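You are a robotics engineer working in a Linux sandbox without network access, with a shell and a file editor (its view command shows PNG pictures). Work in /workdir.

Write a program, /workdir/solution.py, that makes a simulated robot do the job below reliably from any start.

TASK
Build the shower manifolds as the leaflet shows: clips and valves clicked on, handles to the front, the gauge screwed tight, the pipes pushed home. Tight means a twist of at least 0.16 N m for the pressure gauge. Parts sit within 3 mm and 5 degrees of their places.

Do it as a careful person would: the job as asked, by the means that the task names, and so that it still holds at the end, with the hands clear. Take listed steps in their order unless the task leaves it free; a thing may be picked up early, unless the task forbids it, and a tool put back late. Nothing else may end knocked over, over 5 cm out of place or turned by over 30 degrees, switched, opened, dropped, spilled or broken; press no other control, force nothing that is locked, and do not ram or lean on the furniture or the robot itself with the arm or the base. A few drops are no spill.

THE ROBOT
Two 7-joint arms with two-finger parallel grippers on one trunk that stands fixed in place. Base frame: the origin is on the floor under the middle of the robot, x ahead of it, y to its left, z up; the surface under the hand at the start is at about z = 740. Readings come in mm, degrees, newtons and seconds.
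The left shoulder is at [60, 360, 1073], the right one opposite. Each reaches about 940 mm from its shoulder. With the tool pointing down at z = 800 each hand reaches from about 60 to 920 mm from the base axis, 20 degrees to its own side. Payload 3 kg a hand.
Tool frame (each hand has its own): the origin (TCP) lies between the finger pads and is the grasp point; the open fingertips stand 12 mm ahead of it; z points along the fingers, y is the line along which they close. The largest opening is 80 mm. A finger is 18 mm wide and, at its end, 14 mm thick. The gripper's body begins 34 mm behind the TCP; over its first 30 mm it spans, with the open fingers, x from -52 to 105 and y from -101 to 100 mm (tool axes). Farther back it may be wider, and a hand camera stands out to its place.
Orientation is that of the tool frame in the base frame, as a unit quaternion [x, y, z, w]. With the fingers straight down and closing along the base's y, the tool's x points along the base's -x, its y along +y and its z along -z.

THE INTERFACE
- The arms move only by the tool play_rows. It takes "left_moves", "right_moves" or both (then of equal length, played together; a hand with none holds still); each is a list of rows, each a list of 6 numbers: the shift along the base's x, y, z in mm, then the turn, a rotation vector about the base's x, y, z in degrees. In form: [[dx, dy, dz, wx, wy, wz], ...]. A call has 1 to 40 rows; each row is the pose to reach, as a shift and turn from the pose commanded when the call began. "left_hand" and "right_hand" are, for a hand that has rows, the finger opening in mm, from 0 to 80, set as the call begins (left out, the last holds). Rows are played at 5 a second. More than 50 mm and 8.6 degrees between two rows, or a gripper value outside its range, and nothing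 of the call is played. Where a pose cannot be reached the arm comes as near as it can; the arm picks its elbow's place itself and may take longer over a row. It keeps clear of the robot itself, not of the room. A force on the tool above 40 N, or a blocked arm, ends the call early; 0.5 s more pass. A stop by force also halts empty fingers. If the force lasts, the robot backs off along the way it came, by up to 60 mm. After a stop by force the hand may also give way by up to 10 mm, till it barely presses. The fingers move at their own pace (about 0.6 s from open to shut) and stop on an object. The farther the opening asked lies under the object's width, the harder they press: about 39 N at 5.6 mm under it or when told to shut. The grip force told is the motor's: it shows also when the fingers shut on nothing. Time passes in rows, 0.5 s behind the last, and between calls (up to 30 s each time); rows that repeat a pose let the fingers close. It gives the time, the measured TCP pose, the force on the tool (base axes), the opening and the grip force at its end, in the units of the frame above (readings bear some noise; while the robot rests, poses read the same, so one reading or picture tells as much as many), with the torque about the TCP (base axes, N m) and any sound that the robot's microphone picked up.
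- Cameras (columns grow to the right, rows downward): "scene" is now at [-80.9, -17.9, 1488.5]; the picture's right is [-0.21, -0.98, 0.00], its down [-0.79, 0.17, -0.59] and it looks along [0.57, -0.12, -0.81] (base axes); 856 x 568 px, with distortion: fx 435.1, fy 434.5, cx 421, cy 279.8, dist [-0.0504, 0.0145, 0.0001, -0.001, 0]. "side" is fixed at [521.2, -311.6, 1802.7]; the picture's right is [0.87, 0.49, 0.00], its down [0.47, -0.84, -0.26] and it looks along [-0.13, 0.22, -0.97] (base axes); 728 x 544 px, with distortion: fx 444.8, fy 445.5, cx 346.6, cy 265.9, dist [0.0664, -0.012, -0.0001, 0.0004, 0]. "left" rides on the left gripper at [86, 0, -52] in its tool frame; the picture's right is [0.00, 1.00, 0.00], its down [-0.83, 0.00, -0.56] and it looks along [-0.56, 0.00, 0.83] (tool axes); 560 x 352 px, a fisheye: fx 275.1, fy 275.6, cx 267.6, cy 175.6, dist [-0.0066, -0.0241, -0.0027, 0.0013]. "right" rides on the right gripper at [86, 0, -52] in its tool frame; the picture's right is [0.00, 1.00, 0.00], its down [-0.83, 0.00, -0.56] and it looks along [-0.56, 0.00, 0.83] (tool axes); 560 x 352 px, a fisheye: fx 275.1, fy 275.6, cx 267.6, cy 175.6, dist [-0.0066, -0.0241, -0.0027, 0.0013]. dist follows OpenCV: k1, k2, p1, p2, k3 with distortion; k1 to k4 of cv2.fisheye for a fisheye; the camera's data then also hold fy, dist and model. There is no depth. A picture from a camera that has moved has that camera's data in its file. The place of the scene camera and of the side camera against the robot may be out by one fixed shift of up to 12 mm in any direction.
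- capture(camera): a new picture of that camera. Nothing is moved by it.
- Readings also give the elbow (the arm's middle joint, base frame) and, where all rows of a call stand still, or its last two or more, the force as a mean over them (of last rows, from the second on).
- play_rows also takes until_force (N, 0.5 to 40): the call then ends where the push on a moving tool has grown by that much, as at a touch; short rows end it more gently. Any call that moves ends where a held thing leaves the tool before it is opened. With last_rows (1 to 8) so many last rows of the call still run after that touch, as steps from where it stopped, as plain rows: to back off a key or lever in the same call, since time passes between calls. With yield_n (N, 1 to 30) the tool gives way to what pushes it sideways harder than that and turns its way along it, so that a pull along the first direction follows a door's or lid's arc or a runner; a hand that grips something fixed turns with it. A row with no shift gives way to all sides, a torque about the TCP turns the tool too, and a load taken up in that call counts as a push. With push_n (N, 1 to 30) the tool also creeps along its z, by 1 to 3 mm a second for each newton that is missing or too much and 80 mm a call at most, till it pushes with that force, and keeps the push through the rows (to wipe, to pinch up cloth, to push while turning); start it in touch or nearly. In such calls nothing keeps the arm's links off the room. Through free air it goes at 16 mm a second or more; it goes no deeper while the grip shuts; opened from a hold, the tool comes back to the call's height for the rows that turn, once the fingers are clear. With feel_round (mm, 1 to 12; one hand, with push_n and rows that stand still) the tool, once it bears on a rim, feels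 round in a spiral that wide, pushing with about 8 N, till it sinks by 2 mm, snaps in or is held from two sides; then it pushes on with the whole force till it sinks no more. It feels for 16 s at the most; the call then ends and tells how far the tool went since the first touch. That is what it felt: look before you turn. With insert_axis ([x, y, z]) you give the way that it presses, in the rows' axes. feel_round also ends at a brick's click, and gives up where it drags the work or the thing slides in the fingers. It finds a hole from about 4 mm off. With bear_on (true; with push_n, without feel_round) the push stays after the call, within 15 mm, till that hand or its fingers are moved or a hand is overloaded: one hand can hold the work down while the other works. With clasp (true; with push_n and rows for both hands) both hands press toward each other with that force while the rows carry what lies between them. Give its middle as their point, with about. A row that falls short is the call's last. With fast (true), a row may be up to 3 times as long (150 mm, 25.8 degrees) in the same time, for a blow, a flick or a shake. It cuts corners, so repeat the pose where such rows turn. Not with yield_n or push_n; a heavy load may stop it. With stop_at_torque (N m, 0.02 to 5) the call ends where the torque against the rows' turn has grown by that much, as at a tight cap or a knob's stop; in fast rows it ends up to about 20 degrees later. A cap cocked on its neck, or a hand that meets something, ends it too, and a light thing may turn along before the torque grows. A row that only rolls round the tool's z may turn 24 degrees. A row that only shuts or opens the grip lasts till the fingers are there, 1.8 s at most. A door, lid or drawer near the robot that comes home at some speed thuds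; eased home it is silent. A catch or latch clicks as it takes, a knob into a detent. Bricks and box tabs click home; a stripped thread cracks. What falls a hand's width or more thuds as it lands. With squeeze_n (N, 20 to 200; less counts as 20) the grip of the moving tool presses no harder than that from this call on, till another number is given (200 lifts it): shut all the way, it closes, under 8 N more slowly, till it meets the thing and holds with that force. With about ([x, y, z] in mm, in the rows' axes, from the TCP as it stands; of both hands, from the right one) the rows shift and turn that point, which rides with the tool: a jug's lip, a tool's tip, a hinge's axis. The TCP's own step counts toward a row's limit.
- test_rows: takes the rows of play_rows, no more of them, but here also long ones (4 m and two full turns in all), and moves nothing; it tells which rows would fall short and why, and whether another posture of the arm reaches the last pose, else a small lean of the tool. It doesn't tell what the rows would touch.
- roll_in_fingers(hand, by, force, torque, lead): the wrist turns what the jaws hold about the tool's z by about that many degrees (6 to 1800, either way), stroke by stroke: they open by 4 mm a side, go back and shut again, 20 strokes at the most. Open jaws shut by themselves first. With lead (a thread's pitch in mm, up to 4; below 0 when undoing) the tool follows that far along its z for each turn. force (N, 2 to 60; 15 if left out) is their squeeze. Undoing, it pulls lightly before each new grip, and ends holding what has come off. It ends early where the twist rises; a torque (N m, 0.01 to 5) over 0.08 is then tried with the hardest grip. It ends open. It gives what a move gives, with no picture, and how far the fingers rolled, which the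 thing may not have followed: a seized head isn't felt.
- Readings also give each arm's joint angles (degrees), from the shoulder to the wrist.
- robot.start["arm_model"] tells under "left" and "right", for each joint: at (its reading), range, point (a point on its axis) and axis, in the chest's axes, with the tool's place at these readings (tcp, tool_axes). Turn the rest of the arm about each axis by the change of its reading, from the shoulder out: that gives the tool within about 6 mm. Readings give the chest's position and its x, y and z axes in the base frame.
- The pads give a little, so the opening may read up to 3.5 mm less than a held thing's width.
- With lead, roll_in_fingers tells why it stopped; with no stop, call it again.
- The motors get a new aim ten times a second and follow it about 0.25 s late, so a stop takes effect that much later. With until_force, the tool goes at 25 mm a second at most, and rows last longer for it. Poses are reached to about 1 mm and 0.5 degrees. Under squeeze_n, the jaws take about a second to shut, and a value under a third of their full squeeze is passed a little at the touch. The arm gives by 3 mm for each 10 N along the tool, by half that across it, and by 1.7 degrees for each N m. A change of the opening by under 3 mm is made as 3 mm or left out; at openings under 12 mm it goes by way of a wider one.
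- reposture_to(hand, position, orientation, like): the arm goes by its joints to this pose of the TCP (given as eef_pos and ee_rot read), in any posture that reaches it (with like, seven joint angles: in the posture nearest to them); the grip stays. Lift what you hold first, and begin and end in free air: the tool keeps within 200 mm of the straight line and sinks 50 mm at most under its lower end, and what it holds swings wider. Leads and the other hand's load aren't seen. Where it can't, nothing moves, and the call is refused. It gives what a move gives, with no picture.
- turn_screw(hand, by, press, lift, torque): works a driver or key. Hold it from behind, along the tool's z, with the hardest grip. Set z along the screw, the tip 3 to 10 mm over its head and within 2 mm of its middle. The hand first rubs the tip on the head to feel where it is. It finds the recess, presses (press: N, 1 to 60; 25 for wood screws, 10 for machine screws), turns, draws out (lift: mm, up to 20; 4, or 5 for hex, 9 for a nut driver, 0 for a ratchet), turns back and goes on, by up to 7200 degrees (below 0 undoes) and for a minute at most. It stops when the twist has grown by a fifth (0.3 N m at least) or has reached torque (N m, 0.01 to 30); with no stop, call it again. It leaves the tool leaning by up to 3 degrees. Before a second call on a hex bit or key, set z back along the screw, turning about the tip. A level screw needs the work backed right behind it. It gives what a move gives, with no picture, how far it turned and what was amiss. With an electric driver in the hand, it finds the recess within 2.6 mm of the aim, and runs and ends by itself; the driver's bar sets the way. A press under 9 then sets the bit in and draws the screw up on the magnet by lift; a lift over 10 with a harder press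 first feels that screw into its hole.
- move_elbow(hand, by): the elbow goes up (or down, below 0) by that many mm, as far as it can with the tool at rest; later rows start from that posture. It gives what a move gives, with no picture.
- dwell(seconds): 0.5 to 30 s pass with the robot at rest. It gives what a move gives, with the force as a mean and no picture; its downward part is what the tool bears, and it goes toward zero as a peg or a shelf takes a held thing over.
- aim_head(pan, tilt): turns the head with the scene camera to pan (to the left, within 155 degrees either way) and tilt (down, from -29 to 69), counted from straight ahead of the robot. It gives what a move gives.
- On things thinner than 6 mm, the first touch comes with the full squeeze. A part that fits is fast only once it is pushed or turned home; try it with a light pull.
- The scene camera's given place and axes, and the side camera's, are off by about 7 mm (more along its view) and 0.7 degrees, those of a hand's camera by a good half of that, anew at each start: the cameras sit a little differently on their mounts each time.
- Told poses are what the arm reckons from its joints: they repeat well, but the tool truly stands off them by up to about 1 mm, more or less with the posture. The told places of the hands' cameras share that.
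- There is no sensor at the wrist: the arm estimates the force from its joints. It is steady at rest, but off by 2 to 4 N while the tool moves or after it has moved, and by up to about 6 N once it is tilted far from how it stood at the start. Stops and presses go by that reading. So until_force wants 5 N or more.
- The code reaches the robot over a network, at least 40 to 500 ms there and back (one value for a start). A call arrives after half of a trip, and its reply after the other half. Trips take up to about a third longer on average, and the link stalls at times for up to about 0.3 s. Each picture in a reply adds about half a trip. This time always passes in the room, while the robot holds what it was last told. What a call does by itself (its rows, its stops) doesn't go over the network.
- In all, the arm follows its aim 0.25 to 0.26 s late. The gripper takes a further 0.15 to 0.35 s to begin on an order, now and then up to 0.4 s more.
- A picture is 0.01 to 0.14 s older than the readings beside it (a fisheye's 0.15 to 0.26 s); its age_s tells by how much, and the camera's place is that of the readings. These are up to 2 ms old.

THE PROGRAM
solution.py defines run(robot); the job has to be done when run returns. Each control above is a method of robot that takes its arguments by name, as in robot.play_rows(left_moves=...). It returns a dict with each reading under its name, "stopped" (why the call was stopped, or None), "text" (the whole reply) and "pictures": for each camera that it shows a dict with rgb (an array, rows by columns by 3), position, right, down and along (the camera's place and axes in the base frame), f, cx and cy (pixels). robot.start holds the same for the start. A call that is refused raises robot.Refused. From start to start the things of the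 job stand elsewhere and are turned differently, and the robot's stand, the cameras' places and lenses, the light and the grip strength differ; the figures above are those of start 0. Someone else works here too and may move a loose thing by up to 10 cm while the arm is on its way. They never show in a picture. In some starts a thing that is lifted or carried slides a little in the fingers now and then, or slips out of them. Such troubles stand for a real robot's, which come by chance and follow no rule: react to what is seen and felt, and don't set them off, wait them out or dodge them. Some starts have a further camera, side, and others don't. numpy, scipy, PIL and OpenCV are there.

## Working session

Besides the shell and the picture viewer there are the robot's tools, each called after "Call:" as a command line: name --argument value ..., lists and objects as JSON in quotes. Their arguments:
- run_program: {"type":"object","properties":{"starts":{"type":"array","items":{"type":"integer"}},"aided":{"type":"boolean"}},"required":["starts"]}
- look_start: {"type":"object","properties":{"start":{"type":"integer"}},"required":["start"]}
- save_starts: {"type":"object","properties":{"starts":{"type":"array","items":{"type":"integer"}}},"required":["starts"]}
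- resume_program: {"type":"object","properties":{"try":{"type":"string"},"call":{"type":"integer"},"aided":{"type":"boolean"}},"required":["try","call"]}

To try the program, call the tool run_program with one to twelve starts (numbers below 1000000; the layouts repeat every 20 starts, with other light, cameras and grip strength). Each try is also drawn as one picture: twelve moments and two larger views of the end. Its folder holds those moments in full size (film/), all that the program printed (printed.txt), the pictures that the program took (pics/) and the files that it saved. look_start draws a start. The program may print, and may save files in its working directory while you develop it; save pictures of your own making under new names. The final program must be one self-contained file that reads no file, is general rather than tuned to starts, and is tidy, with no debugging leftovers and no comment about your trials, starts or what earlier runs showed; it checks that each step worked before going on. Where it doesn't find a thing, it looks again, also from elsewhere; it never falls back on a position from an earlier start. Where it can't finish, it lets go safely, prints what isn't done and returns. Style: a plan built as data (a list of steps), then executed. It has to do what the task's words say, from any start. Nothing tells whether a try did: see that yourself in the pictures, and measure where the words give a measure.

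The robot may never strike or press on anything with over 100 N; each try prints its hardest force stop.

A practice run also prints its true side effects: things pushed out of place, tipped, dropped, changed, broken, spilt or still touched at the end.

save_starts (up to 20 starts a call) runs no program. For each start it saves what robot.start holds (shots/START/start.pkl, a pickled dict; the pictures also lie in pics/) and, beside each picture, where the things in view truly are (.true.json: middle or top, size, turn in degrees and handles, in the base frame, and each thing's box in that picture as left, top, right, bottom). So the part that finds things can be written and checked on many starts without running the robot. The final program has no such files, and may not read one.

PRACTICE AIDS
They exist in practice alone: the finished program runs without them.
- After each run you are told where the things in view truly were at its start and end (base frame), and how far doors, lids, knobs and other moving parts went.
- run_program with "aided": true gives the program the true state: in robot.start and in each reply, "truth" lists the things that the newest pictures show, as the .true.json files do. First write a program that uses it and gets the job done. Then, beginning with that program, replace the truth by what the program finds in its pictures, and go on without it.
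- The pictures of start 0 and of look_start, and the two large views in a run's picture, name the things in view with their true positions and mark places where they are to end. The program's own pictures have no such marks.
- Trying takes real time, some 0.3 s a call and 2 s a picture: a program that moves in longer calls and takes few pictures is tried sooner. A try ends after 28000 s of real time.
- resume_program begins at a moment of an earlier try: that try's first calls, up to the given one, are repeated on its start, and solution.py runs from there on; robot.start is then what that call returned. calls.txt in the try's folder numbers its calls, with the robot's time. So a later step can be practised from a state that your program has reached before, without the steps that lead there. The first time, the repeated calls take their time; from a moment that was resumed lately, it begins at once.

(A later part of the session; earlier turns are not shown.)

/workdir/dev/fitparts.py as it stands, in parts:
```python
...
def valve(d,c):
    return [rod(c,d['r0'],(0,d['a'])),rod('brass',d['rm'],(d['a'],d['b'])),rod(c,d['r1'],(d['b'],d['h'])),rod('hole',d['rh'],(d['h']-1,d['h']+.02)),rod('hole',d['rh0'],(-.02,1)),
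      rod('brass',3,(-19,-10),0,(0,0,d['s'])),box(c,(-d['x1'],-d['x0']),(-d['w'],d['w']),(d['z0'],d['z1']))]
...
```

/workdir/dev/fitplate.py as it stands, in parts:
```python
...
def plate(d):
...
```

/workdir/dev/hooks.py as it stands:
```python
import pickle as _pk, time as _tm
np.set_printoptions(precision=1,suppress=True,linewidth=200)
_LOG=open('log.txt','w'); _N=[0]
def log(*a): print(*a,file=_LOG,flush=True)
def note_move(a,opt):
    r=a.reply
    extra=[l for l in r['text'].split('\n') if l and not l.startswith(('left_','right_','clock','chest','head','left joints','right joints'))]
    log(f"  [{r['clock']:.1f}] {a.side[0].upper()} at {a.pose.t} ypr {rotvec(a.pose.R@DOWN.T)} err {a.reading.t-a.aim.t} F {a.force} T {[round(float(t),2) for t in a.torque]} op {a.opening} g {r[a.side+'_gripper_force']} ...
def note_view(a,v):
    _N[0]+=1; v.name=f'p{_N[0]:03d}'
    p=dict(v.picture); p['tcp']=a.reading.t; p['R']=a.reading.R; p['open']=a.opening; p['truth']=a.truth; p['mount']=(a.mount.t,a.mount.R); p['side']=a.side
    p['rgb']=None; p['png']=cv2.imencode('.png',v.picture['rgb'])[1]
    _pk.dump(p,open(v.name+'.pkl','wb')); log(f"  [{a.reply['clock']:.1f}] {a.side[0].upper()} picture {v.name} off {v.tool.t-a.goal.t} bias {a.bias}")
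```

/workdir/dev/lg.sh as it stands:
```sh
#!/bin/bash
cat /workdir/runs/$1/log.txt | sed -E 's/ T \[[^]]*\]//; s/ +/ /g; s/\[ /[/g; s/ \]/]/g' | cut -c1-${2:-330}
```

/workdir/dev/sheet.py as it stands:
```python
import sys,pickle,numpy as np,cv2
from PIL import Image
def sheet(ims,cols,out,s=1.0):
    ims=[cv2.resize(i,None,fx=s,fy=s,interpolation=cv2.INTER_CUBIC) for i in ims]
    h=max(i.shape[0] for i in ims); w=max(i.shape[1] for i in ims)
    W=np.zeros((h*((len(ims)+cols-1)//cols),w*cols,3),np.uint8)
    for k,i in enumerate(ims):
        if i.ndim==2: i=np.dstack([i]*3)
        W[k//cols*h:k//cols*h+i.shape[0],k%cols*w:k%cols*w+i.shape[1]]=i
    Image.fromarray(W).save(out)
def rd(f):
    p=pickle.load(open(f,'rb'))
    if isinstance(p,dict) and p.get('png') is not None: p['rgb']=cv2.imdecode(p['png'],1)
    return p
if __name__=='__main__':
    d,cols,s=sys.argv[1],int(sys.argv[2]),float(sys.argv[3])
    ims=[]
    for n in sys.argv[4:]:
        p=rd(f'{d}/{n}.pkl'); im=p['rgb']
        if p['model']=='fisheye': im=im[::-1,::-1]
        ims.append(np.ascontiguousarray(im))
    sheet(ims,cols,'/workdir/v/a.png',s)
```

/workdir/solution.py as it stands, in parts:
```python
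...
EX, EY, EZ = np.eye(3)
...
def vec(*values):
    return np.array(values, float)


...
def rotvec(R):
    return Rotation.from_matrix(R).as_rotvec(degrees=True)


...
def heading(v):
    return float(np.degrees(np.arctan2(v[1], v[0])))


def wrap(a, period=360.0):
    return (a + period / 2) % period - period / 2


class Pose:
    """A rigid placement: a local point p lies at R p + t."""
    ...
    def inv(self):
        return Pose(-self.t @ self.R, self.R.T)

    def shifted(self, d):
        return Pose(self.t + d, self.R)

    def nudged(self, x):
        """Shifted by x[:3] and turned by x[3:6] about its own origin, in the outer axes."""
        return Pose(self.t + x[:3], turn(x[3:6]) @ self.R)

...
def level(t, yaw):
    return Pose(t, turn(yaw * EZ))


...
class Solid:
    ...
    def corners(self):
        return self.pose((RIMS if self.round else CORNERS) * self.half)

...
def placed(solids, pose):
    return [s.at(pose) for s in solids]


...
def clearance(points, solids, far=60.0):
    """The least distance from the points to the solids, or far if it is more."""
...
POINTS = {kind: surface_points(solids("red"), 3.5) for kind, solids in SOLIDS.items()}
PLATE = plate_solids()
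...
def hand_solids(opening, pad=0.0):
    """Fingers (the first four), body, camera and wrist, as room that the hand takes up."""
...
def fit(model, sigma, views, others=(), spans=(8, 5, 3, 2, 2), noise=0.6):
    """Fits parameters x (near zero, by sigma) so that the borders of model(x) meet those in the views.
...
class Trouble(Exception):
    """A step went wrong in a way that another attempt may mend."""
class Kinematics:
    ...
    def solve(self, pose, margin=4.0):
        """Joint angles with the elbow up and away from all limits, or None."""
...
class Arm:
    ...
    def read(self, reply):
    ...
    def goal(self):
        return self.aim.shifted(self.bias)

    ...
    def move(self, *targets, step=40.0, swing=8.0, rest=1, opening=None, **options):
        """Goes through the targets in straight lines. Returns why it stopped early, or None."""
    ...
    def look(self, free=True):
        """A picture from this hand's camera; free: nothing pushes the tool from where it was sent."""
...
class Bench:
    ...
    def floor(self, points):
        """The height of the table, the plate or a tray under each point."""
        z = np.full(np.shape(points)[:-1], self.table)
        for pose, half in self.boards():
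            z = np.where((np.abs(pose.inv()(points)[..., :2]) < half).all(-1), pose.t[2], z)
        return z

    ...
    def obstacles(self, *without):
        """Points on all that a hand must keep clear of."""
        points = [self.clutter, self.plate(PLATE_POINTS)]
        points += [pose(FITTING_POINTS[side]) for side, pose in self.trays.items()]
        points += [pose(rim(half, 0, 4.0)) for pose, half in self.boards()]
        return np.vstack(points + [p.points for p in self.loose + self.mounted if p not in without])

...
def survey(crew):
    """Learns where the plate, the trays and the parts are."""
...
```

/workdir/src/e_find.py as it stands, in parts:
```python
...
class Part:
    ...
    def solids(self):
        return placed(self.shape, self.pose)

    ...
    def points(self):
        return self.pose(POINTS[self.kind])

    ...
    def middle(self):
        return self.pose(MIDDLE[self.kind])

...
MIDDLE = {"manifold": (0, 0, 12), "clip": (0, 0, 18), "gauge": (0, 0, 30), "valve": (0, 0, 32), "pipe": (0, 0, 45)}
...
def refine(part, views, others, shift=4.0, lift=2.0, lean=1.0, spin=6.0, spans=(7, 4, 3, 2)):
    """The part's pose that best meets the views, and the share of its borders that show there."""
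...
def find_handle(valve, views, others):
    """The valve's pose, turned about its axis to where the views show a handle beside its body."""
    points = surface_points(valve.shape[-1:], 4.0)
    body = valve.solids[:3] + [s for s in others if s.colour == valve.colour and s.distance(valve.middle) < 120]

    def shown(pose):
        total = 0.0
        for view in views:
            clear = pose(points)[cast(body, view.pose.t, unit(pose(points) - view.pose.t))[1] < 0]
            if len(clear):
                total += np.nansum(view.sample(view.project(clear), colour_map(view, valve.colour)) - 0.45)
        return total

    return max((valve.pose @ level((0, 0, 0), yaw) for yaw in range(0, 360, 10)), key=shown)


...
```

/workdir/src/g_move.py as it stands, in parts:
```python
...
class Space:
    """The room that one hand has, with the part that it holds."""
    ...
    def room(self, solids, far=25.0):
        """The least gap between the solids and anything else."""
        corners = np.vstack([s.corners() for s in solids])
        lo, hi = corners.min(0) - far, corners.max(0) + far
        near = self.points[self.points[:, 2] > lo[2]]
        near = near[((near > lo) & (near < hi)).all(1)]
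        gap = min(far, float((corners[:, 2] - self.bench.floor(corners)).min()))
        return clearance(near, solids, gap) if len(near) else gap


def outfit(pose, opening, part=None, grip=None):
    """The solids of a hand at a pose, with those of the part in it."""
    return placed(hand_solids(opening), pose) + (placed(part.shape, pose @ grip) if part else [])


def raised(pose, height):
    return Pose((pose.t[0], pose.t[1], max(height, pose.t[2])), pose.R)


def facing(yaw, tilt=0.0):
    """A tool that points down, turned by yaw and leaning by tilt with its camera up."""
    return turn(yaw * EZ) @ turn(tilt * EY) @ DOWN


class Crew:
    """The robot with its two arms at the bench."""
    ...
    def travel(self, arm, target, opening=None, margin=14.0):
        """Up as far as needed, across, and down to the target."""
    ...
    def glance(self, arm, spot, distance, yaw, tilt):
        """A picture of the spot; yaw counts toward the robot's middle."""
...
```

```bash
cd /workdir && python3 - <<'E'
p='/workdir/src/e_find.py'; s=open(p).read()
s=s.replace('''    return max((valve.pose @ level((0, 0, 0), yaw) for yaw in range(0, 360, 10)), key=shown)
''','''    if abs(valve.pose.R[2, 2]) > 0.7:
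        yaws = range(0, 360, 10)
    else:
        yaws = (0, 2 * heading(valve.pose.R[2]))
    return max((valve.pose @ level((0, 0, 0), yaw) for yaw in yaws), key=shown)
''')
open(p,'w').write(s)
E
cat > src/i_hold.py <<'E'
# ---------------------------------------------------------------- choosing grips

class Hold:
    """A way to hold a part: the tool's pose in the part's frame and the width between the pads."""

    def __init__(self, tool, width, cost=0.0):
        self.tool, self.width, self.cost = tool, width, cost
        self.opening = min(width + 13, 80)


def mounting_holds(at, width, yaws, tilts):
    return [Hold(Pose(at, facing(yaw, tilt)), width, abs(tilt)) for yaw in yaws for tilt in tilts]


ROUND = range(0, 360, 15)
LEANS = (0, 12, -12, 24)
MOUNTING_HOLDS = {
    "manifold": mounting_holds((-14, 0, 19), 24, (0, 180), (0,)),
    "clip": mounting_holds((0, 0, 28), 51, (90, -90), LEANS),
    "gauge": mounting_holds((0, 0, 37), 50, ROUND, (0,)),
    "valve": mounting_holds((0, 0, 58), 25.4, ROUND, LEANS),
    "pipe": mounting_holds((0, 0, 78), 15.5, ROUND, LEANS),
}
ENOUGH = 6.0
LEAST = 1.5


def hand_room(space, part, pose, hold):
    """The gap round an open hand that holds the part at that pose."""
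    own = clearance(hold.tool.inv()(POINTS[part.kind]), hand_solids(hold.opening), ENOUGH)
    return min(own + 1.5, space.room(outfit(pose @ hold.tool, hold.opening), ENOUGH))


def awkwardness(arm, tool):
    """How far the hand is turned from having its camera toward the shoulder."""
    yaw = wrap(heading(-tool.R[:, 0]) + 25 * arm.outward)
    return 0.05 * abs(yaw) + 0.3 * max(abs(yaw) - 100, 0)


def reaches(arm, tool):
    return arm.kin.solve(tool) is not None and arm.kin.solve(tool.shifted(60 * EZ)) is not None


def best_of(options, room, works):
    """Of (cost, option) pairs the one that works and is best for its cost and its room."""
    best, least = None, np.inf
    for cost, option in sorted(options, key=lambda o: o[0]):
        if cost >= least:
            break
        gap = room(option)
        cost += 6 * (ENOUGH - min(gap, ENOUGH))
        if gap >= LEAST and cost < least and works(option):
            best, least = option, cost
    return best


def direct_way(crew, arm, part, seats):
    """A hold in which the arm can both take the part and mount it, with the seat that goes with it."""
    space = Space(crew.bench, crew.bench.obstacles(part))
    options = []
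    for hold in MOUNTING_HOLDS[part.kind]:
        if (part.pose @ hold.tool).R[2, 2] < -0.8:
            cost = hold.cost + awkwardness(arm, part.pose @ hold.tool)
            options += [(cost + awkwardness(arm, seat @ hold.tool), (hold, seat)) for seat in seats]
    return best_of(options, lambda o: min(hand_room(space, part, pose, o[0]) for pose in (part.pose, o[1])),
                   lambda o: all(reaches(arm, pose @ o[0].tool) for pose in (part.pose, o[1])))


E
python3 - <<'E'
p='/workdir/src/g_move.py'; s=open(p).read()
s=s.replace("float((corners[:, 2] - self.bench.floor(corners)).min()))","float((corners[:, 2] - self.bench.floor(corners)).min()) + 3)")
open(p,'w').write(s)
E
cat > src/j_handle.py <<'E'
# ---------------------------------------------------------------- taking and holding

def hover(part, tool):
    """The tool's pose, raised till the fingertips are well over the part."""
    return raised(tool, max(part.points[:, 2].max() + 26, tool.t[2] + 30))


def pick(crew, arm, part, hold):
    bench = crew.bench
    crew.travel(arm, hover(part, part.pose @ hold.tool), opening=hold.opening)
    pose, share = refine(part, [arm.look()], bench.solids(part), shift=3, lift=0.4, lean=0.4, spin=3)
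    log("  pick", part, round(share, 2), pose(MIDDLE[part.kind]) - part.middle, rotvec(pose.R @ part.pose.R.T))  #DEV
    if share < 0.4:
        raise Trouble(f"the {part} is not where it was")
    part.pose = pose
    tool = part.pose @ hold.tool
    if arm.move(hover(part, tool), tool, step=8, until_force=9):
        raise Trouble(f"the fingers met something on their way to the {part}")
    arm.move(opening=0, rest=0)
    if not hold.width - 5 < arm.opening < hold.width + 2.5:
        raise Trouble(f"the fingers missed the {part}")
    arm.part, arm.grip = part, hold.tool.inv()
    bench.loose.remove(part)
    if arm.move(tool.shifted(32 * EZ), step=12):
        raise Trouble(f"the {part} did not come up")


def take_aim(crew, arm, base):
    """Looks past the held part at the solids of its base. Corrects the grip; gives the base's shift."""
    view, part = arm.look(), arm.part
    centre = Pose(view.tool.t)
    spin = 4.0 if part.kind == "valve" else 0.5

    def shift(x):
        return centre.nudged(vec(*x[:3], 0, 0, x[3])) @ centre.inv()

    def grip(x):
        return Pose().nudged(x[4:]) @ arm.grip

    others = [s for s in crew.bench.solids() if all(s.pose.gap(b.pose)[0] > 0 for b in base)]
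    x, share, _, spread = fit(lambda x: [(view.pose, placed(part.shape, view.tool @ grip(x)))],
                              (0, 0, 0, 0, 1.5, 0.4, 1.5, 0.7, 3, spin), [view], others + base, spans=(10, 6, 3, 2))
    log("  grip", round(share, 2), x[4:], spread[4:])  #DEV
    arm.grip = grip(x)
    x, share, count, spread = fit(lambda x: [(view.pose, placed(base, shift(x)))], (1, 1, 0.3, 0.15), [view],
                                  others + placed(part.shape, view.tool @ arm.grip), spans=(6, 3, 2))
    log("  base", round(share, 2), count, x, spread)  #DEV
    return shift(x)


E
cat >> dev/hooks.py <<'E'
class _Count:
    def __init__(s,r,n=0): s.r=r; s.n=n; s.start=r.start; s.Refused=r.Refused
    def __getattr__(s,k):
        f=getattr(s.r,k)
        def g(*a,**kw):
            s.n+=1; return f(*a,**kw)
        return g
def _freeze(o,memo):
    if isinstance(o,_Count): return ('R',)
    if type(o).__name__ in globals() and hasattr(o,'__dict__') and globals()[type(o).__name__] is type(o):
        if id(o) in memo: return ('M',id(o))
        memo[id(o)]=o
        return ('O',id(o),type(o).__name__,{k:_freeze(v,memo) for k,v in o.__dict__.items() if k not in('reply','views','truth')})
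    if isinstance(o,list): return ('L',[_freeze(v,memo) for v in o])
    if isinstance(o,tuple): return ('T',[_freeze(v,memo) for v in o])
    if isinstance(o,dict): return ('D',[(_freeze(k,memo),_freeze(v,memo)) for k,v in o.items()])
    return ('V',o)
def _thaw(f,memo,robot):
    t=f[0]
    if t=='R': return robot
    if t=='M': return memo[f[1]]
    if t=='O':
        o=memo[f[1]]=object.__new__(globals()[f[2]])
        for k,v in f[3].items(): o.__dict__[k]=_thaw(v,memo,robot)
        return o
    if t=='L': return [_thaw(v,memo,robot) for v in f[1]]
    if t=='T': return tuple(_thaw(v,memo,robot) for v in f[1])
    if t=='D': return {_thaw(k,memo,robot):_thaw(v,memo,robot) for k,v in f[1]}
    return f[1]
def checkpoint(crew,name):
    import zlib
    n=crew.robot.n; log(f'== checkpoint {name} call {n} picture {_N[0]}')
    open(f'ck_{name}.bin','wb').write(zlib.compress(_pk.dumps((n,_N[0],_freeze(crew,{})))))
_RESUME=None
def resumed(robot):
    if not _RESUME: return None
    import zlib,base64
    n,_N[0],f=_pk.loads(zlib.decompress(base64.b64decode(_RESUME))); robot.n=n
    crew=_thaw(f,{},robot)
    for a in crew.arms.values():
        a.reply={'clock':0}
        if f'{a.side}_eef_pos' in robot.start: a.read(robot.start)
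    return crew
def truth_near(arm,p):
    T=[t for t in (arm.truth or []) if p.kind[:4] in t['name']]
    loc=POINTS[p.kind]; c=p.pose((loc.min(0)+loc.max(0))/2)
    if T:
        t=min(T,key=lambda t:np.linalg.norm(c-t['centre'])); log('  truth',t['name'],t['centre'],t['yaw'],t['tilt'],'mine-truth',c-t['centre'],{k:v for k,v in t.items() if k not in('name','centre','yaw','tilt','size','foot_top_z','box')} or '')
E
cat > dev/mk.sh <<'E'
#!/bin/bash
# mk.sh [experiment|-] [run checkpoint]: dev build
cd /workdir
{ cat src/[a-y]_*.py; cat dev/hooks.py; if [ -n "$1" ] && [ "$1" != "-" ]; then cat dev/$1.py; else cat src/z_*.py; fi
if [ -n "$2" ]; then echo "_RESUME='$(base64 -w0 runs/$2/ck_$3.bin)'"; grep "checkpoint $3 " runs/$2/log.txt >&2; fi; } > solution.py
python3 -m py_compile solution.py && wc -l solution.py
E
cat > dev/e6.py <<'E'
STEPS=[("manifold","red",(55,0,14),-90),("manifold","blue",(-55,0,14),-90)]+[("clip","white",(x,y,13),0) for x in (55,-55) for y in (92,-92)]
def run(robot):
    robot=_Count(robot); crew=resumed(robot)
    if not crew:
        crew=Crew(robot); survey(crew); crew.k=0
    b=crew.bench
    for k in range(crew.k,4):
        crew.k=k; checkpoint(crew,k)
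        kind,colour,at,yaw=STEPS[k]; arm=crew.arms['left']
        seats=[b.plate@level(at,yaw+a) for a in ((0,180) if kind=='clip' else (0,))]
        for part in sorted([p for p in b.loose if p.sort==(kind,colour)],key=lambda p:p.middle[0]):
            way=direct_way(crew,arm,part,seats)
            if way: break
        hold,seat=way
        pick(crew,arm,part,hold)
        H=34 if kind=='manifold' else 36
        crew.travel(arm,(seat@arm.grip.inv()).shifted(H*EZ))
        for _ in range(2):
            sh=take_aim(crew,arm,placed(PLATE,b.plate))
            tool=sh@seat@arm.grip.inv()
            arm.move(tool.shifted((H-6)*EZ),rest=2)
        log('target',tool.t)
        why=arm.move(tool.shifted(-1*EZ),step=4,until_force=6,rest=2)
        for i in range(14):
            arm.move(arm.goal.shifted(-1*EZ),rest=3)
            if arm.force[2]>(12 if kind=='manifold' else 30): break
        arm.move(opening=hold.width+10,rest=0)
        arm.move(arm.goal.shifted(60*EZ)); part.pose=seat; b.mounted.append(part)
        V=[arm.look()]+crew.glance(arm,part.middle,200,45,10)
        pose,share=refine(part,V,b.solids(part),shift=2,lift=3,lean=2,spin=2)
        log('mounted',part,round(share,2),pose.t-seat.t,rotvec(pose.R@seat.R.T)); part.pose=pose; truth_near(arm,part)
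    crew.k=4; checkpoint(crew,4)
E
dev/mk.sh e6
```

```text
1340 solution.py
```

Call:
run_program --starts '[10]' --aided true

```text
start 10: the program ran to its end; ended at 304 s after 180 calls; force stops 0; side effects: none; picture: runs/009_start10/film.png
truly, at the start (base frame, mm): hot manifold middle [544.0, 229.0, 785.0], turned 1.0 degrees; red pipe tail middle [646.0, -423.0, 797.0], turned -93.0 degrees; red pipe tail middle [643.0, -498.0, 797.0], turned -93.0 degrees; cold manifold middle [546.0, 148.0, 785.0], turned 1.0 degrees; blue pipe tail middle [571.0, -420.0, 797.0], turned -93.0 degrees; blue pipe tail middle [568.0, -495.0, 797.0], turned -93.0 degrees; blue pipe tail middle [564.0, -570.0, 797.0], turned -93.0 degrees; red push-fit valve middle [489.0, -416.0, 784.0], turned -93.0 degrees; red push-fit valve middle [485.0, -491.0, 784.0], turned -93.0 degrees; blue push-fit valve middle [409.0, -412.0, 784.0], turned -93.0 degrees; blue push-fit valve middle [405.0, -487.0, 784.0], turned -93.0 degrees; blue push-fit valve middle [402.0, -562.0, 784.0], turned -93.0 degrees; saddle clip middle [433.0, 69.0, 767.0], turned -89.0 degrees; saddle clip middle [513.0, 71.0, 767.0], turned -89.0 degrees; saddle clip middle [593.0, 72.0, 767.0], turned -89.0 degrees; saddle clip middle [673.0, 74.0, 767.0], turned -89.0 degrees
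truly, at the end (base frame, mm): hot manifold middle [605.0, -140.0, 784.0], turned -90.0 degrees; red pipe tail middle [646.0, -423.0, 797.0], turned -93.0 degrees; red pipe tail middle [643.0, -498.0, 797.0], turned -93.0 degrees; cold manifold middle [495.0, -138.0, 784.0], turned -90.0 degrees; blue pipe tail middle [571.0, -420.0, 797.0], turned -93.0 degrees; blue pipe tail middle [568.0, -495.0, 797.0], turned -93.0 degrees; blue pipe tail middle [564.0, -570.0, 797.0], turned -93.0 degrees; red push-fit valve middle [489.0, -416.0, 784.0], turned -93.0 degrees; red push-fit valve middle [485.0, -491.0, 784.0], turned -93.0 degrees; blue push-fit valve middle [409.0, -412.0, 784.0], turned -93.0 degrees; blue push-fit valve middle [405.0, -487.0, 784.0], turned -93.0 degrees; blue push-fit valve middle [402.0, -562.0, 784.0], turned -93.0 degrees; saddle clip middle [605.0, -68.0, 777.0], turned -90.0 degrees; saddle clip middle [605.0, -252.0, 778.0], turned 90.0 degrees; saddle clip middle [593.0, 72.0, 767.0], turned -89.0 degrees; saddle clip middle [673.0, 74.0, 767.0], turned -89.0 degrees
```

```bash
cd /workdir; dev/lg.sh 009_start10 | sed -n '/checkpoint 0/,$p' | sed -E 's/ q \[[^]]*\]//' 
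```

```text
== checkpoint 0 call 61 picture 19
 [100.0] L at [551.5 230.3 836.2] ypr [-0.1 0.1 1.3] err [0.8 0.3 -0.] F [-1.2 -0.8 0.2] op 36.7 g 0.0 {'left_hand': 37.0} 
 [100.0] L picture p020 off [0.6 -0.1 -0.2] bias [0.6 0.1 0.9]
 pick red manifold 0.83 [1.1 0.3 -0.2] [-0.1 -0. -0.]
 [104.2] L at [551.7 230.9 781.1] ypr [-0.2 -0.3 1.3] err [-0.1 0.5 -0.2] F [0.4 -1.7 0.6] op 36.7 g 0.0 {'until_force': 9} 
 [105.8] L at [551.7 230.9 781.1] ypr [-0.1 -0.5 1.3] err [-0.1 0.5 -0.2] F [0.6 -1.6 0.9] op 24.0 g 37.7 {'left_hand': 0.0} 
 [107.6] L at [551.3 230.8 813.2] ypr [-0.2 -0.3 1.3] err [-0.5 0.4 -0.1] F [1. 0.1 -6.1] op 24.0 g 37.8 
 [112.2] L at [606. -144.8 813.3] ypr [-0.4 -0.1 -89.8] err [0.2 -0.2 -0.5] F [-0.6 -0.1 -4.8] op 24.0 g 37.6 
 [112.2] L picture p021 off [0.6 0.4 -0.4] bias [0.6 0.1 0.9]
 grip 0.54 [-0.5 -0. -1.6 -0.1 -1.4 0.] [0.2 0.1 0.4 0.4 0.5 0.1]
 base 0.94 242 [0.3 0. 0.2 -0.1] [0.1 0.1 0.1 0.]
 [114.6] L at [605.4 -144.2 806.9] ypr [0.9 1.1 -89.8] err [-0.7 -0.1 0.6] F [-0. -1.3 -5.2] op 24.0 g 37.9 
 [114.6] L picture p022 off [-0.3 0.2 0.8] bias [0.7 0.2 1.]
 grip 0.61 [0.3 0.1 0.4 -0.4 0.7 0.] [0.3 0.1 0.3 0.4 0.4 0.1]
 base 0.91 260 [0.3 -0.3 0.2 -0.] [0.1 0.1 0.1 0.]
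 [117.1] L at [605.3 -145. 806.4] ypr [0.3 0.9 -90.3] err [-0.7 -0.3 -0.4] F [-0.5 -0. -5.6] op 24.0 g 38.0 
target [606. -144.7 778.8]
 [120.4] L at [605.8 -145. 780.] ypr [0.1 0.4 -90.2] err [-0.2 -0.3 2.2] F [-0.7 -1.3 -0.2] op 24.0 g 38.6 {'until_force': 6} stopped in row 10 (left hand): the force on the tool changed by as much as was asked; the commanded pose now lies on the row's line, as far along as the tool got ["stopped in ro
 [122.1] L at [605.8 -145.4 779.9] ypr [0.1 0.3 -90.2] err [0. -0.4 0.9] F [-0.5 -0.7 -3.1] op 24.0 g 38.3 
 [123.9] L at [605.8 -145.5 779.9] ypr [0.1 0.3 -90.2] err [0. -0.5 1.9] F [-1.1 -0.6 -0.5] op 24.0 g 38.1 
 [125.6] L at [605.8 -145.5 779.9] ypr [0.1 0.3 -90.2] err [0. -0.5 2.9] F [-1.5 -0.2 2.5] op 24.0 g 37.9 
 [127.4] L at [605.8 -145.5 779.9] ypr [0.1 0.3 -90.2] err [0. -0.5 3.9] F [-2. 0.4 4.7] op 24.0 g 37.8 
 [129.2] L at [605.8 -145.5 779.9] ypr [0.1 0.3 -90.2] err [0. 0. 1.] F [-2.8 1.2 6.5] op 24.0 g 37.7 
 [131.0] L at [606.1 -145.6 779.8] ypr [0.1 0.3 -90.2] err [0.3 -0.1 1.9] F [-3.5 1.9 8.3] op 24.0 g 38.3 
 [132.7] L at [606.2 -145.7 779.8] ypr [0.1 0.3 -90.2] err [0.4 -0.2 2.9] F [-4. 2.4 9.9] op 24.0 g 37.9 
 [134.5] L at [606.3 -145.8 779.8] ypr [0.1 0.3 -90.2] err [0.5 -0.3 3.9] F [-5.2 3.5 11.9] op 24.0 g 37.8 
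 [136.2] L at [606.3 -145.8 779.8] ypr [0.1 0.3 -90.2] err [0. 0. 1.] F [-6. 4.3 13.7] op 24.0 g 37.8 
 [138.5] L at [606.3 -145.8 780.] ypr [0.1 0.3 -90.2] err [0. 0. 1.2] F [-1.2 -1.1 0.3] op 33.8 g 0.0 {'left_hand': 34.0} 
 [140.0] L at [606. -145.9 830.7] ypr [0.1 0.3 -90.2] err [-0.3 -0.1 -8.1] F [-0.3 0.3 0.4] op 33.8 g 0.1 
 [140.0] L picture p023 off [-0.1 0.5 -0.] bias [0.7 0.2 1.]
 [144.1] L at [601.3 -154. 889.2] ypr [4.4 9.4 -44.9] err [-0. 0.1 0.1] F [0.2 -1.3 -0.6] op 79.7 g 0.1 {'left_hand': 80.0} 
 [144.1] L picture p024 off [-0.2 -0.1 -0.1] bias [0.6 0.2 0.9]
mounted red manifold 0.78 [0.2 -1.3 -0.4] [0.2 -0.1 -0.2]
 truth hot manifold [605.0, -140.0, 784.0] -90.0 0 mine-truth [1. 0.4 -1.] 
== checkpoint 1 call 89 picture 24
 [148.4] L at [552.6 149.1 836.6] ypr [-0.6 0.2 1.] err [0.2 0.1 0.4] F [0.8 -0.1 0.7] op 36.5 g 0.2 {'left_hand': 37.0} 
 [148.4] L picture p025 off [0.1 0. 0.] bias [0.6 0.2 0.9]
 pick blue manifold 0.84 [0.9 0.5 -0.3] [0.1 -0.2 -0.]
 [152.6] L at [553. 149.5 781.7] ypr [-0.1 0.1 1.5] err [-0.3 -0. 0.5] F [0.1 -0.2 0.2] op 36.5 g 0.1 {'until_force': 9} 
 [154.2] L at [553. 149.5 781.9] ypr [-0.1 0.1 1.4] err [-0.3 -0. 0.7] F [0.2 -0.1 0.4] op 24.0 g 38.1 {'left_hand': 0.0} 
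 [155.9] L at [553.3 149.4 813.5] ypr [-0.1 0.1 1.5] err [0. -0.1 0.3] F [0.8 0. -5.8] op 24.0 g 38.6 
 [160.5] L at [495.9 -144.5 813.8] ypr [-0.3 -0.4 -89.4] err [0.1 0.4 -0.2] F [0.6 -0.2 -6.4] op 24.0 g 38.3 
 [160.5] L picture p026 off [0.3 0.8 -0.1] bias [0.7 0.3 0.9]
 grip 0.63 [-1.4 -0. 0.2 -0.2 -0.9 -0.] [0.3 0.1 0.3 0.3 0.4 0.1]
 base 0.87 177 [0.4 0.2 0.1 0.] [0.1 0.1 0.1 0.1]
 [162.9] L at [496.4 -143.9 809.] ypr [1. 0.9 -89.8] err [0.1 -0.6 0.7] F [-0.3 0.3 -5.9] op 24.0 g 38.0 
 [162.9] L picture p027 off [0.3 -0.5 0.6] bias [0.7 0.3 0.9]
 grip 0.62 [-0. 0. -0.1 -0.1 -0.1 0.] [0.3 0.1 0.3 0.3 0.3 0.1]
 base 0.84 182 [0.6 0. -0. 0.] [0.1 0.1 0.1 0.1]
 [165.4] L at [496.6 -143.9 808.4] ypr [0.9 1. -89.8] err [0.2 -0.5 0.3] F [-0.6 0.6 -5.4] op 24.0 g 37.5 
target [496.4 -143.5 780.2]
 [168.4] L at [496.3 -143.6 780.5] ypr [0.4 0.8 -90.2] err [-0.1 -0.2 1.4] F [-1.6 -0.9 -1.9] op 24.0 g 37.9 {'until_force': 6} 
 [170.2] L at [496.4 -143.6 780.5] ypr [0.4 0.8 -90.] err [-0. -0.2 2.4] F [-2.5 1.4 2.5] op 24.0 g 38.0 
 [172.0] L at [496.4 -143.7 780.5] ypr [0.4 0.8 -90.] err [-0. -0.3 3.4] F [-3.2 2.3 4.9] op 24.0 g 38.4 
 [173.8] L at [496.4 -143.7 780.5] ypr [0.4 0.8 -90.] err [0. 0. 1.] F [-3.7 3. 6.9] op 24.0 g 37.9 
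 [175.5] L at [496.4 -143.8 780.5] ypr [0.5 0.8 -90.] err [0. -0.1 2.] F [-1.9 2.4 8.1] op 24.0 g 37.6 
 [177.3] L at [496.4 -143.8 780.4] ypr [0.5 0.8 -90.] err [0. -0.1 2.9] F [-2.5 3. 10.1] op 24.0 g 38.0 
 [179.1] L at [496.4 -143.8 780.4] ypr [0.6 0.9 -90.] err [0. -0.1 3.9] F [-2.8 3.5 12.1] op 24.0 g 38.5 
 [181.8] L at [496.3 -143.6 780.6] ypr [0.6 0.9 -90.] err [-0.1 0.2 0.2] F [-1.9 -0.6 -0.9] op 33.8 g 0.1 {'left_hand': 34.0} 
 [183.4] L at [496.2 -143.7 833.3] ypr [0.6 0.9 -90.1] err [-0.2 0.1 -7.1] F [0.3 -0.3 -0.7] op 33.8 g 0.1 
 [183.4] L picture p028 off [-0.2 0.4 -0.3] bias [0.6 0.3 0.9]
 [187.3] L at [491.5 -155. 889.6] ypr [4.2 9.8 -45.] err [0.3 -0.6 0.3] F [0.9 -1. 0.3] op 79.9 g 0.0 {'left_hand': 80.0} 
 [187.3] L picture p029 off [-0.1 -0.4 0.] bias [0.6 0.4 0.8]
mounted blue manifold 0.78 [0.4 0.5 -0.5] [0. -0. -0.1]
 truth cold manifold [495.0, -138.0, 784.0] -90.0 0 mine-truth [1.2 -0. -1.] 
== checkpoint 2 call 114 picture 29
 [191.2] L at [433. 70.2 810.4] ypr [0.1 -0.1 -88.3] err [0.1 0.8 -0.3] F [-0.3 0.1 1.4] op 64.1 g 0.1 {'left_hand': 64.0} 
 [191.2] L picture p030 off [0.3 0.6 -0.2] bias [0.6 0.3 0.8]
 pick clip 0.73 [0.9 0.9 -0.1] [-0.1 0.1 -0.4]
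 [194.5] L at [433.8 69.7 780.6] ypr [0.1 -0.1 -88.9] err [-0. -0.5 0.1] F [0.5 0.2 2.1] op 64.1 g 0.1 {'until_force': 9} 
 [196.6] L at [433.8 69.8 780.5] ypr [0.1 -0.1 -88.9] err [-0. -0.4 -0.] F [0.5 0. 2.] op 50.4 g 37.9 {'left_hand': 0.0} 
 [198.4] L at [433.8 69.7 813.1] ypr [-0.1 0.3 -88.9] err [-0. -0.5 0.6] F [-0.1 -0.5 -1.6] op 50.4 g 37.8 
 [201.7] L at [605.8 -66.9 823.8] ypr [0.1 0. -89.9] err [0.2 -0.3 0.] F [-0.7 -0.1 -1.] op 50.4 g 38.3 
 [201.7] L picture p031 off [0.1 -0.2 -0.1] bias [0.6 0.3 0.8]
 grip 0.15 [0.4 -0. 0.1 -0. -1.5 0.] [1.2 0.4 0.7 0.6 1.4 0.5]
 base 0.93 646 [-0. -0.6 0.2 -0.1] [0. 0. 0.1 0.]
 [204.1] L at [605.3 -68. 818.7] ypr [0.8 1.1 -89.8] err [-0.2 -0.4 0.5] F [0.1 -0.9 0.1] op 50.4 g 38.2 
 [204.1] L picture p032 off [0.2 -0.3 0.5] bias [0.7 0.3 0.8]
 grip 0.23 [-0.5 -0.1 0.3 0.1 -0.8 0.] [0.7 0.3 0.4 0.5 0.9 0.5]
 base 0.92 618 [0.4 -0.4 0.1 -0.1] [0. 0. 0.1 0.]
 [206.6] L at [606.1 -66.9 817.8] ypr [2.2 1.8 -89.8] err [-0. 0. -0.6] F [0.3 -0.9 0.1] op 50.4 g 37.4 
target [606.1 -66.9 788.4]
 [209.4] L at [606.1 -67.7 791.] ypr [2.2 1.8 -89.8] err [-0. -0.8 3.6] F [-0.3 -2.4 1.] op 50.4 g 37.9 {'until_force': 6} stopped in row 9 (left hand): the force on the tool changed by as much as was asked; the commanded pose now lies on the row's line, as far along as the tool got ["stopped in row 9 (
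 [211.2] L at [606.1 -67.8 790.9] ypr [2.2 1.8 -89.8] err [0. -0.1 0.9] F [-0.3 -1.6 2.3] op 50.4 g 38.5 
 [212.9] L at [606.3 -68. 790.9] ypr [2. 1.8 -89.8] err [0.2 -0.3 1.9] F [-0.7 -1.2 4.1] op 50.4 g 37.9 
 [214.7] L at [606.4 -68.2 790.8] ypr [2.2 1.8 -89.8] err [0.3 -0.5 2.8] F [-1.8 -0.3 6.2] op 50.4 g 38.3 
 [216.5] L at [606.5 -68.2 790.7] ypr [2.2 1.8 -89.8] err [0.4 -0.5 3.7] F [-2.9 0.7 8.3] op 50.4 g 38.2 
 [218.3] L at [606.5 -68.2 790.7] ypr [2.2 1.8 -89.8] err [0. 0. 1.] F [-3.7 1.5 10.3] op 50.4 g 38.1 
 [220.1] L at [606.5 -68.2 790.6] ypr [2. 1.9 -89.8] err [0. 0. 1.9] F [-4.4 2.2 12.2] op 50.4 g 38.0 
 [221.8] L at [606.4 -68.2 790.5] ypr [2.2 1.7 -89.8] err [-0.1 0. 2.8] F [-2.1 1. 12.8] op 50.4 g 38.2 
 [223.5] L at [606.2 -68.2 789.7] ypr [1.9 1.5 -89.8] err [-0.3 0. 3.] F [-6.5 3.3 14.6] op 50.4 g 38.2 ['heard: snap']
 [225.2] L at [606.2 -68. 789.6] ypr [1.8 1.5 -89.8] err [0. 0.2 0.9] F [-5.5 1.4 15.3] op 50.4 g 38.1 
 [227.0] L at [606.2 -68.1 789.6] ypr [1.9 1.5 -89.8] err [0. 0.1 1.9] F [-6.4 3.6 17.7] op 50.4 g 38.1 
 [228.7] L at [606.2 -68.1 789.6] ypr [1.9 1.5 -89.8] err [0. 0.1 2.9] F [-7.2 4.3 19.7] op 50.4 g 38.3 
 [230.4] L at [606.2 -68.1 789.6] ypr [1.9 1.5 -89.8] err [0. 0.1 3.9] F [-8. 4.9 21.7] op 50.4 g 38.3 
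 [232.3] L at [606.2 -68.1 789.6] ypr [1.9 1.5 -89.8] err [0. 0. 1.] F [-8.8 5.6 23.6] op 50.4 g 38.6 
 [234.0] L at [606.2 -68.1 789.6] ypr [1.9 1.7 -89.8] err [0. 0. 2.] F [-9.6 6.3 25.6] op 50.4 g 38.0 
 [236.7] L at [606. -67.4 789.6] ypr [1.3 1. -89.8] err [-0.2 0.7 2.] F [0.3 -0.7 0.] op 61.4 g 0.1 {'left_hand': 61.0} 
 [238.3] L at [605.7 -67.6 836.4] ypr [2.3 1.7 -89.8] err [-0.5 0.5 -11.2] F [0.3 -1.3 -0.7] op 61.4 g 0.0 
 [238.3] L picture p033 off [0.1 -0.2 0.] bias [0.7 0.3 0.8]
 [242.2] L at [600.9 -61.7 894.2] ypr [3.8 9.8 -44.9] err [-0.2 0.4 0.2] F [1.2 -1.9 0.3] op 79.9 g 0.0 {'left_hand': 80.0} 
 [242.2] L picture p034 off [-0.2 0.4 -0.] bias [0.7 0.3 0.8]
mounted clip 0.57 [-0.1 -1. 1.4] [-1.2 0.7 -0.4]
 truth saddle clip [605.0, -68.0, 777.0] -90.0 0 mine-truth [0.7 0.8 -0.8] 
== checkpoint 3 call 147 picture 34
 [246.6] L at [513.4 70.9 810.5] ypr [18.5 18.4 -88.1] err [0.5 -0.1 0.1] F [0.2 0.5 0.1] op 64.1 g 0.0 {'left_hand': 64.0} 
 [246.6] L picture p035 off [0.6 -0.1 0.4] bias [0.7 0.3 0.8]
 pick clip 0.97 [1. 0.9 0.4] [-0. 0. 0.7]
 [249.8] L at [513.4 72. 780.6] ypr [18.5 19. -87.3] err [-0.5 0.1 -0.1] F [1.2 -1. 0.3] op 64.1 g 0.1 {'until_force': 9} 
 [251.8] L at [513.4 72. 780.6] ypr [18.5 19. -87.3] err [-0.5 0.1 -0.1] F [1.3 -0.9 0.5] op 50.4 g 38.5 {'left_hand': 0.0} 
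 [253.6] L at [513.6 71.6 812.7] ypr [18.5 19. -87.3] err [-0.3 -0.3 -0.] F [0.3 -0.8 -2.2] op 50.4 g 37.7 
 [260.4] L at [605.7 -251.1 823.] ypr [-18.7 19.1 88.5] err [-0.4 -0.5 -0.8] F [-0.7 -1. -0.1] op 50.4 g 37.5 
 [260.4] L picture p036 off [-0.3 -1.1 -0.4] bias [0.7 0.2 0.9]
 grip 0.86 [-0. 0.2 0. -0.1 0.1 -0.1] [0.3 0.2 0.2 0.3 0.7 0.4]
 base 0.87 293 [0.1 -0.3 0.3 -0.1] [0.1 0.1 0.2 0.1]
 [262.9] L at [607. -250.6 818.7] ypr [-19. 18.3 88.9] err [0.6 0.3 0.6] F [0.1 -0.6 0.4] op 50.4 g 37.6 
 [262.9] L picture p037 off [0.6 -0. 0.4] bias [0.7 0.2 0.9]
 grip 0.79 [0.2 -0.1 -0.1 0. 0.3 0.] [0.4 0.2 0.2 0.3 0.8 0.4]
 base 0.86 282 [0. -0. 0.1 -0.1] [0.1 0.1 0.2 0.1]
 [265.4] L at [605.4 -249.8 816.7] ypr [-18.8 18.4 88.4] err [-0.9 0.7 -1.1] F [0.1 -0.4 0.3] op 50.4 g 37.8 
target [606.3 -250.6 787.7]
 [267.8] L at [605.6 -250.1 796.8] ypr [-18.8 18.4 88.4] err [-0.7 0.4 10.] F [0.2 0. -1.5] op 50.4 g 38.0 {'until_force': 6} stopped in row 7 (left hand): the force on the tool changed by as much as was asked; the commanded pose now lies on the row's line, as far along as the tool got ["stopped in row 
 [269.5] L at [605.9 -250. 797.2] ypr [-18.9 18.6 88.6] err [0.3 0.1 1.4] F [-0.1 -2.9 -0.6] op 50.4 g 37.8 
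 [271.3] L at [605.9 -250. 797.2] ypr [-18.9 18.6 88.6] err [0.3 0.1 2.4] F [-0.1 -3.1 -0.5] op 50.4 g 37.9 
 [273.0] L at [606.3 -250.1 795.6] ypr [-18.9 18.6 88.6] err [0.7 0. 1.8] F [-0.4 -4. 0.6] op 50.4 g 37.5 
 [274.8] L at [605.4 -250.2 793.7] ypr [-18.9 18.4 88.6] err [-0.2 -0.1 0.9] F [-0.1 -3.6 1.4] op 50.4 g 38.1 
 [276.5] L at [605.6 -250. 793.] ypr [-18.9 18.6 88.4] err [0. 0.1 1.2] F [-0.2 -4.4 2.4] op 50.4 g 37.9 
 [278.4] L at [605.7 -250. 792.3] ypr [-18.9 18.6 88.4] err [0.1 0.1 1.5] F [-0.6 -4.3 2.1] op 50.4 g 38.4 
 [280.2] L at [606. -250.1 791.4] ypr [-18.8 18.4 88.6] err [0.4 0. 1.6] F [-1.1 -4.2 1.8] op 50.4 g 37.9 
 [281.9] L at [606. -250.1 791.] ypr [-18.9 18.6 88.4] err [0.4 0. 2.2] F [-1.5 -3.8 2.1] op 50.4 g 38.3 
 [283.6] L at [606.1 -250.1 791.] ypr [-18.9 18.6 88.4] err [0.5 0. 3.2] F [-2.3 -2.9 4.1] op 50.4 g 37.8 
 [285.4] L at [606.3 -250.2 790.9] ypr [-18.9 18.6 88.4] err [0.2 -0.1 0.9] F [-2.9 -2.4 5.6] op 50.4 g 37.3 
 [287.1] L at [606.2 -250.1 790.9] ypr [-19.2 18.6 88.3] err [0.1 0. 1.9] F [-1.2 -3.4 6.7] op 50.4 g 38.1 
 [288.9] L at [606.4 -250.2 790.9] ypr [-18.9 18.6 88.3] err [0.3 -0.1 2.9] F [-4. -1.3 8.4] op 50.4 g 37.5 
 [290.7] L at [606.2 -250.1 790.8] ypr [-19.2 18.4 88.3] err [0.1 0. 3.8] F [-2.6 -2.1 9.6] op 50.4 g 37.7 
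 [292.4] L at [606.2 -250.1 790.8] ypr [-19.2 18.4 88.3] err [0. 0. 1.] F [-3.1 -1.6 11.] op 50.4 g 38.3 
 [294.9] L at [606.1 -250. 790.9] ypr [-19.1 18.6 88.3] err [-0.1 0.1 1.1] F [-0.6 -0.9 0.8] op 61.4 g 0.0 {'left_hand': 61.0} 
 [296.5] L at [605.9 -249.3 843.6] ypr [-18.7 18.4 88.6] err [-0.3 0.8 -6.2] F [-0.9 0.9 -1.3] op 61.4 g 0.1 
 [296.5] L picture p038 off [-0.1 -0.4 0.3] bias [0.7 0.1 0.9]
 [302.9] L at [584.4 -228.8 890.] ypr [-0.9 -2. -45.1] err [-0.2 0.3 -0.2] F [-0.2 0.3 -1.3] op 79.9 g 0.0 {'left_hand': 80.0} 
 [302.9] L picture p039 off [0.1 0.5 -0.] bias [0.8 0.1 0.9]
mounted clip 0.89 [-0.5 -0.2 3.2] [-0.1 0.7 -0.2]
 truth saddle clip [605.0, -252.0, 778.0] 90.0 0 mine-truth [0.8 1.2 0.] 
== checkpoint 4 call 180 picture 39
```

```bash
cd /workdir && python3 dev/sheet.py runs/009_start10 3 0.95 p020 p021 p026 p030 p031 p033 p036 p038 p039; grep -m1 "stopped in row" runs/009_start10/log.txt | cut -c1-900; tail -5 runs/009_start10/calls.txt | cut -c1-200
```

```text
  [120.4] L at [ 605.8 -145.   780. ] ypr [  0.1   0.4 -90.2] err [-0.2 -0.3  2.2] F [-0.7 -1.3 -0.2] T [0.04, 0.04, 0.02] op 24.0 g 38.6 q [ 35  58  11  73 -12  51 -41] {'until_force': 6} stopped in row 10 (left hand): the force on the tool changed by as much as was asked; the commanded pose now lies on the row's line, as far along as the tool got ["stopped in row 10 (left hand): the force on the tool changed by as much as was asked; the commanded pose now lies on the row's line, as far along as the tool got"]
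176 296.5 s play_rows
177 297.0 s capture
178 297.7 s test_rows
179 302.9 s play_rows
180 303.4 s capture
```

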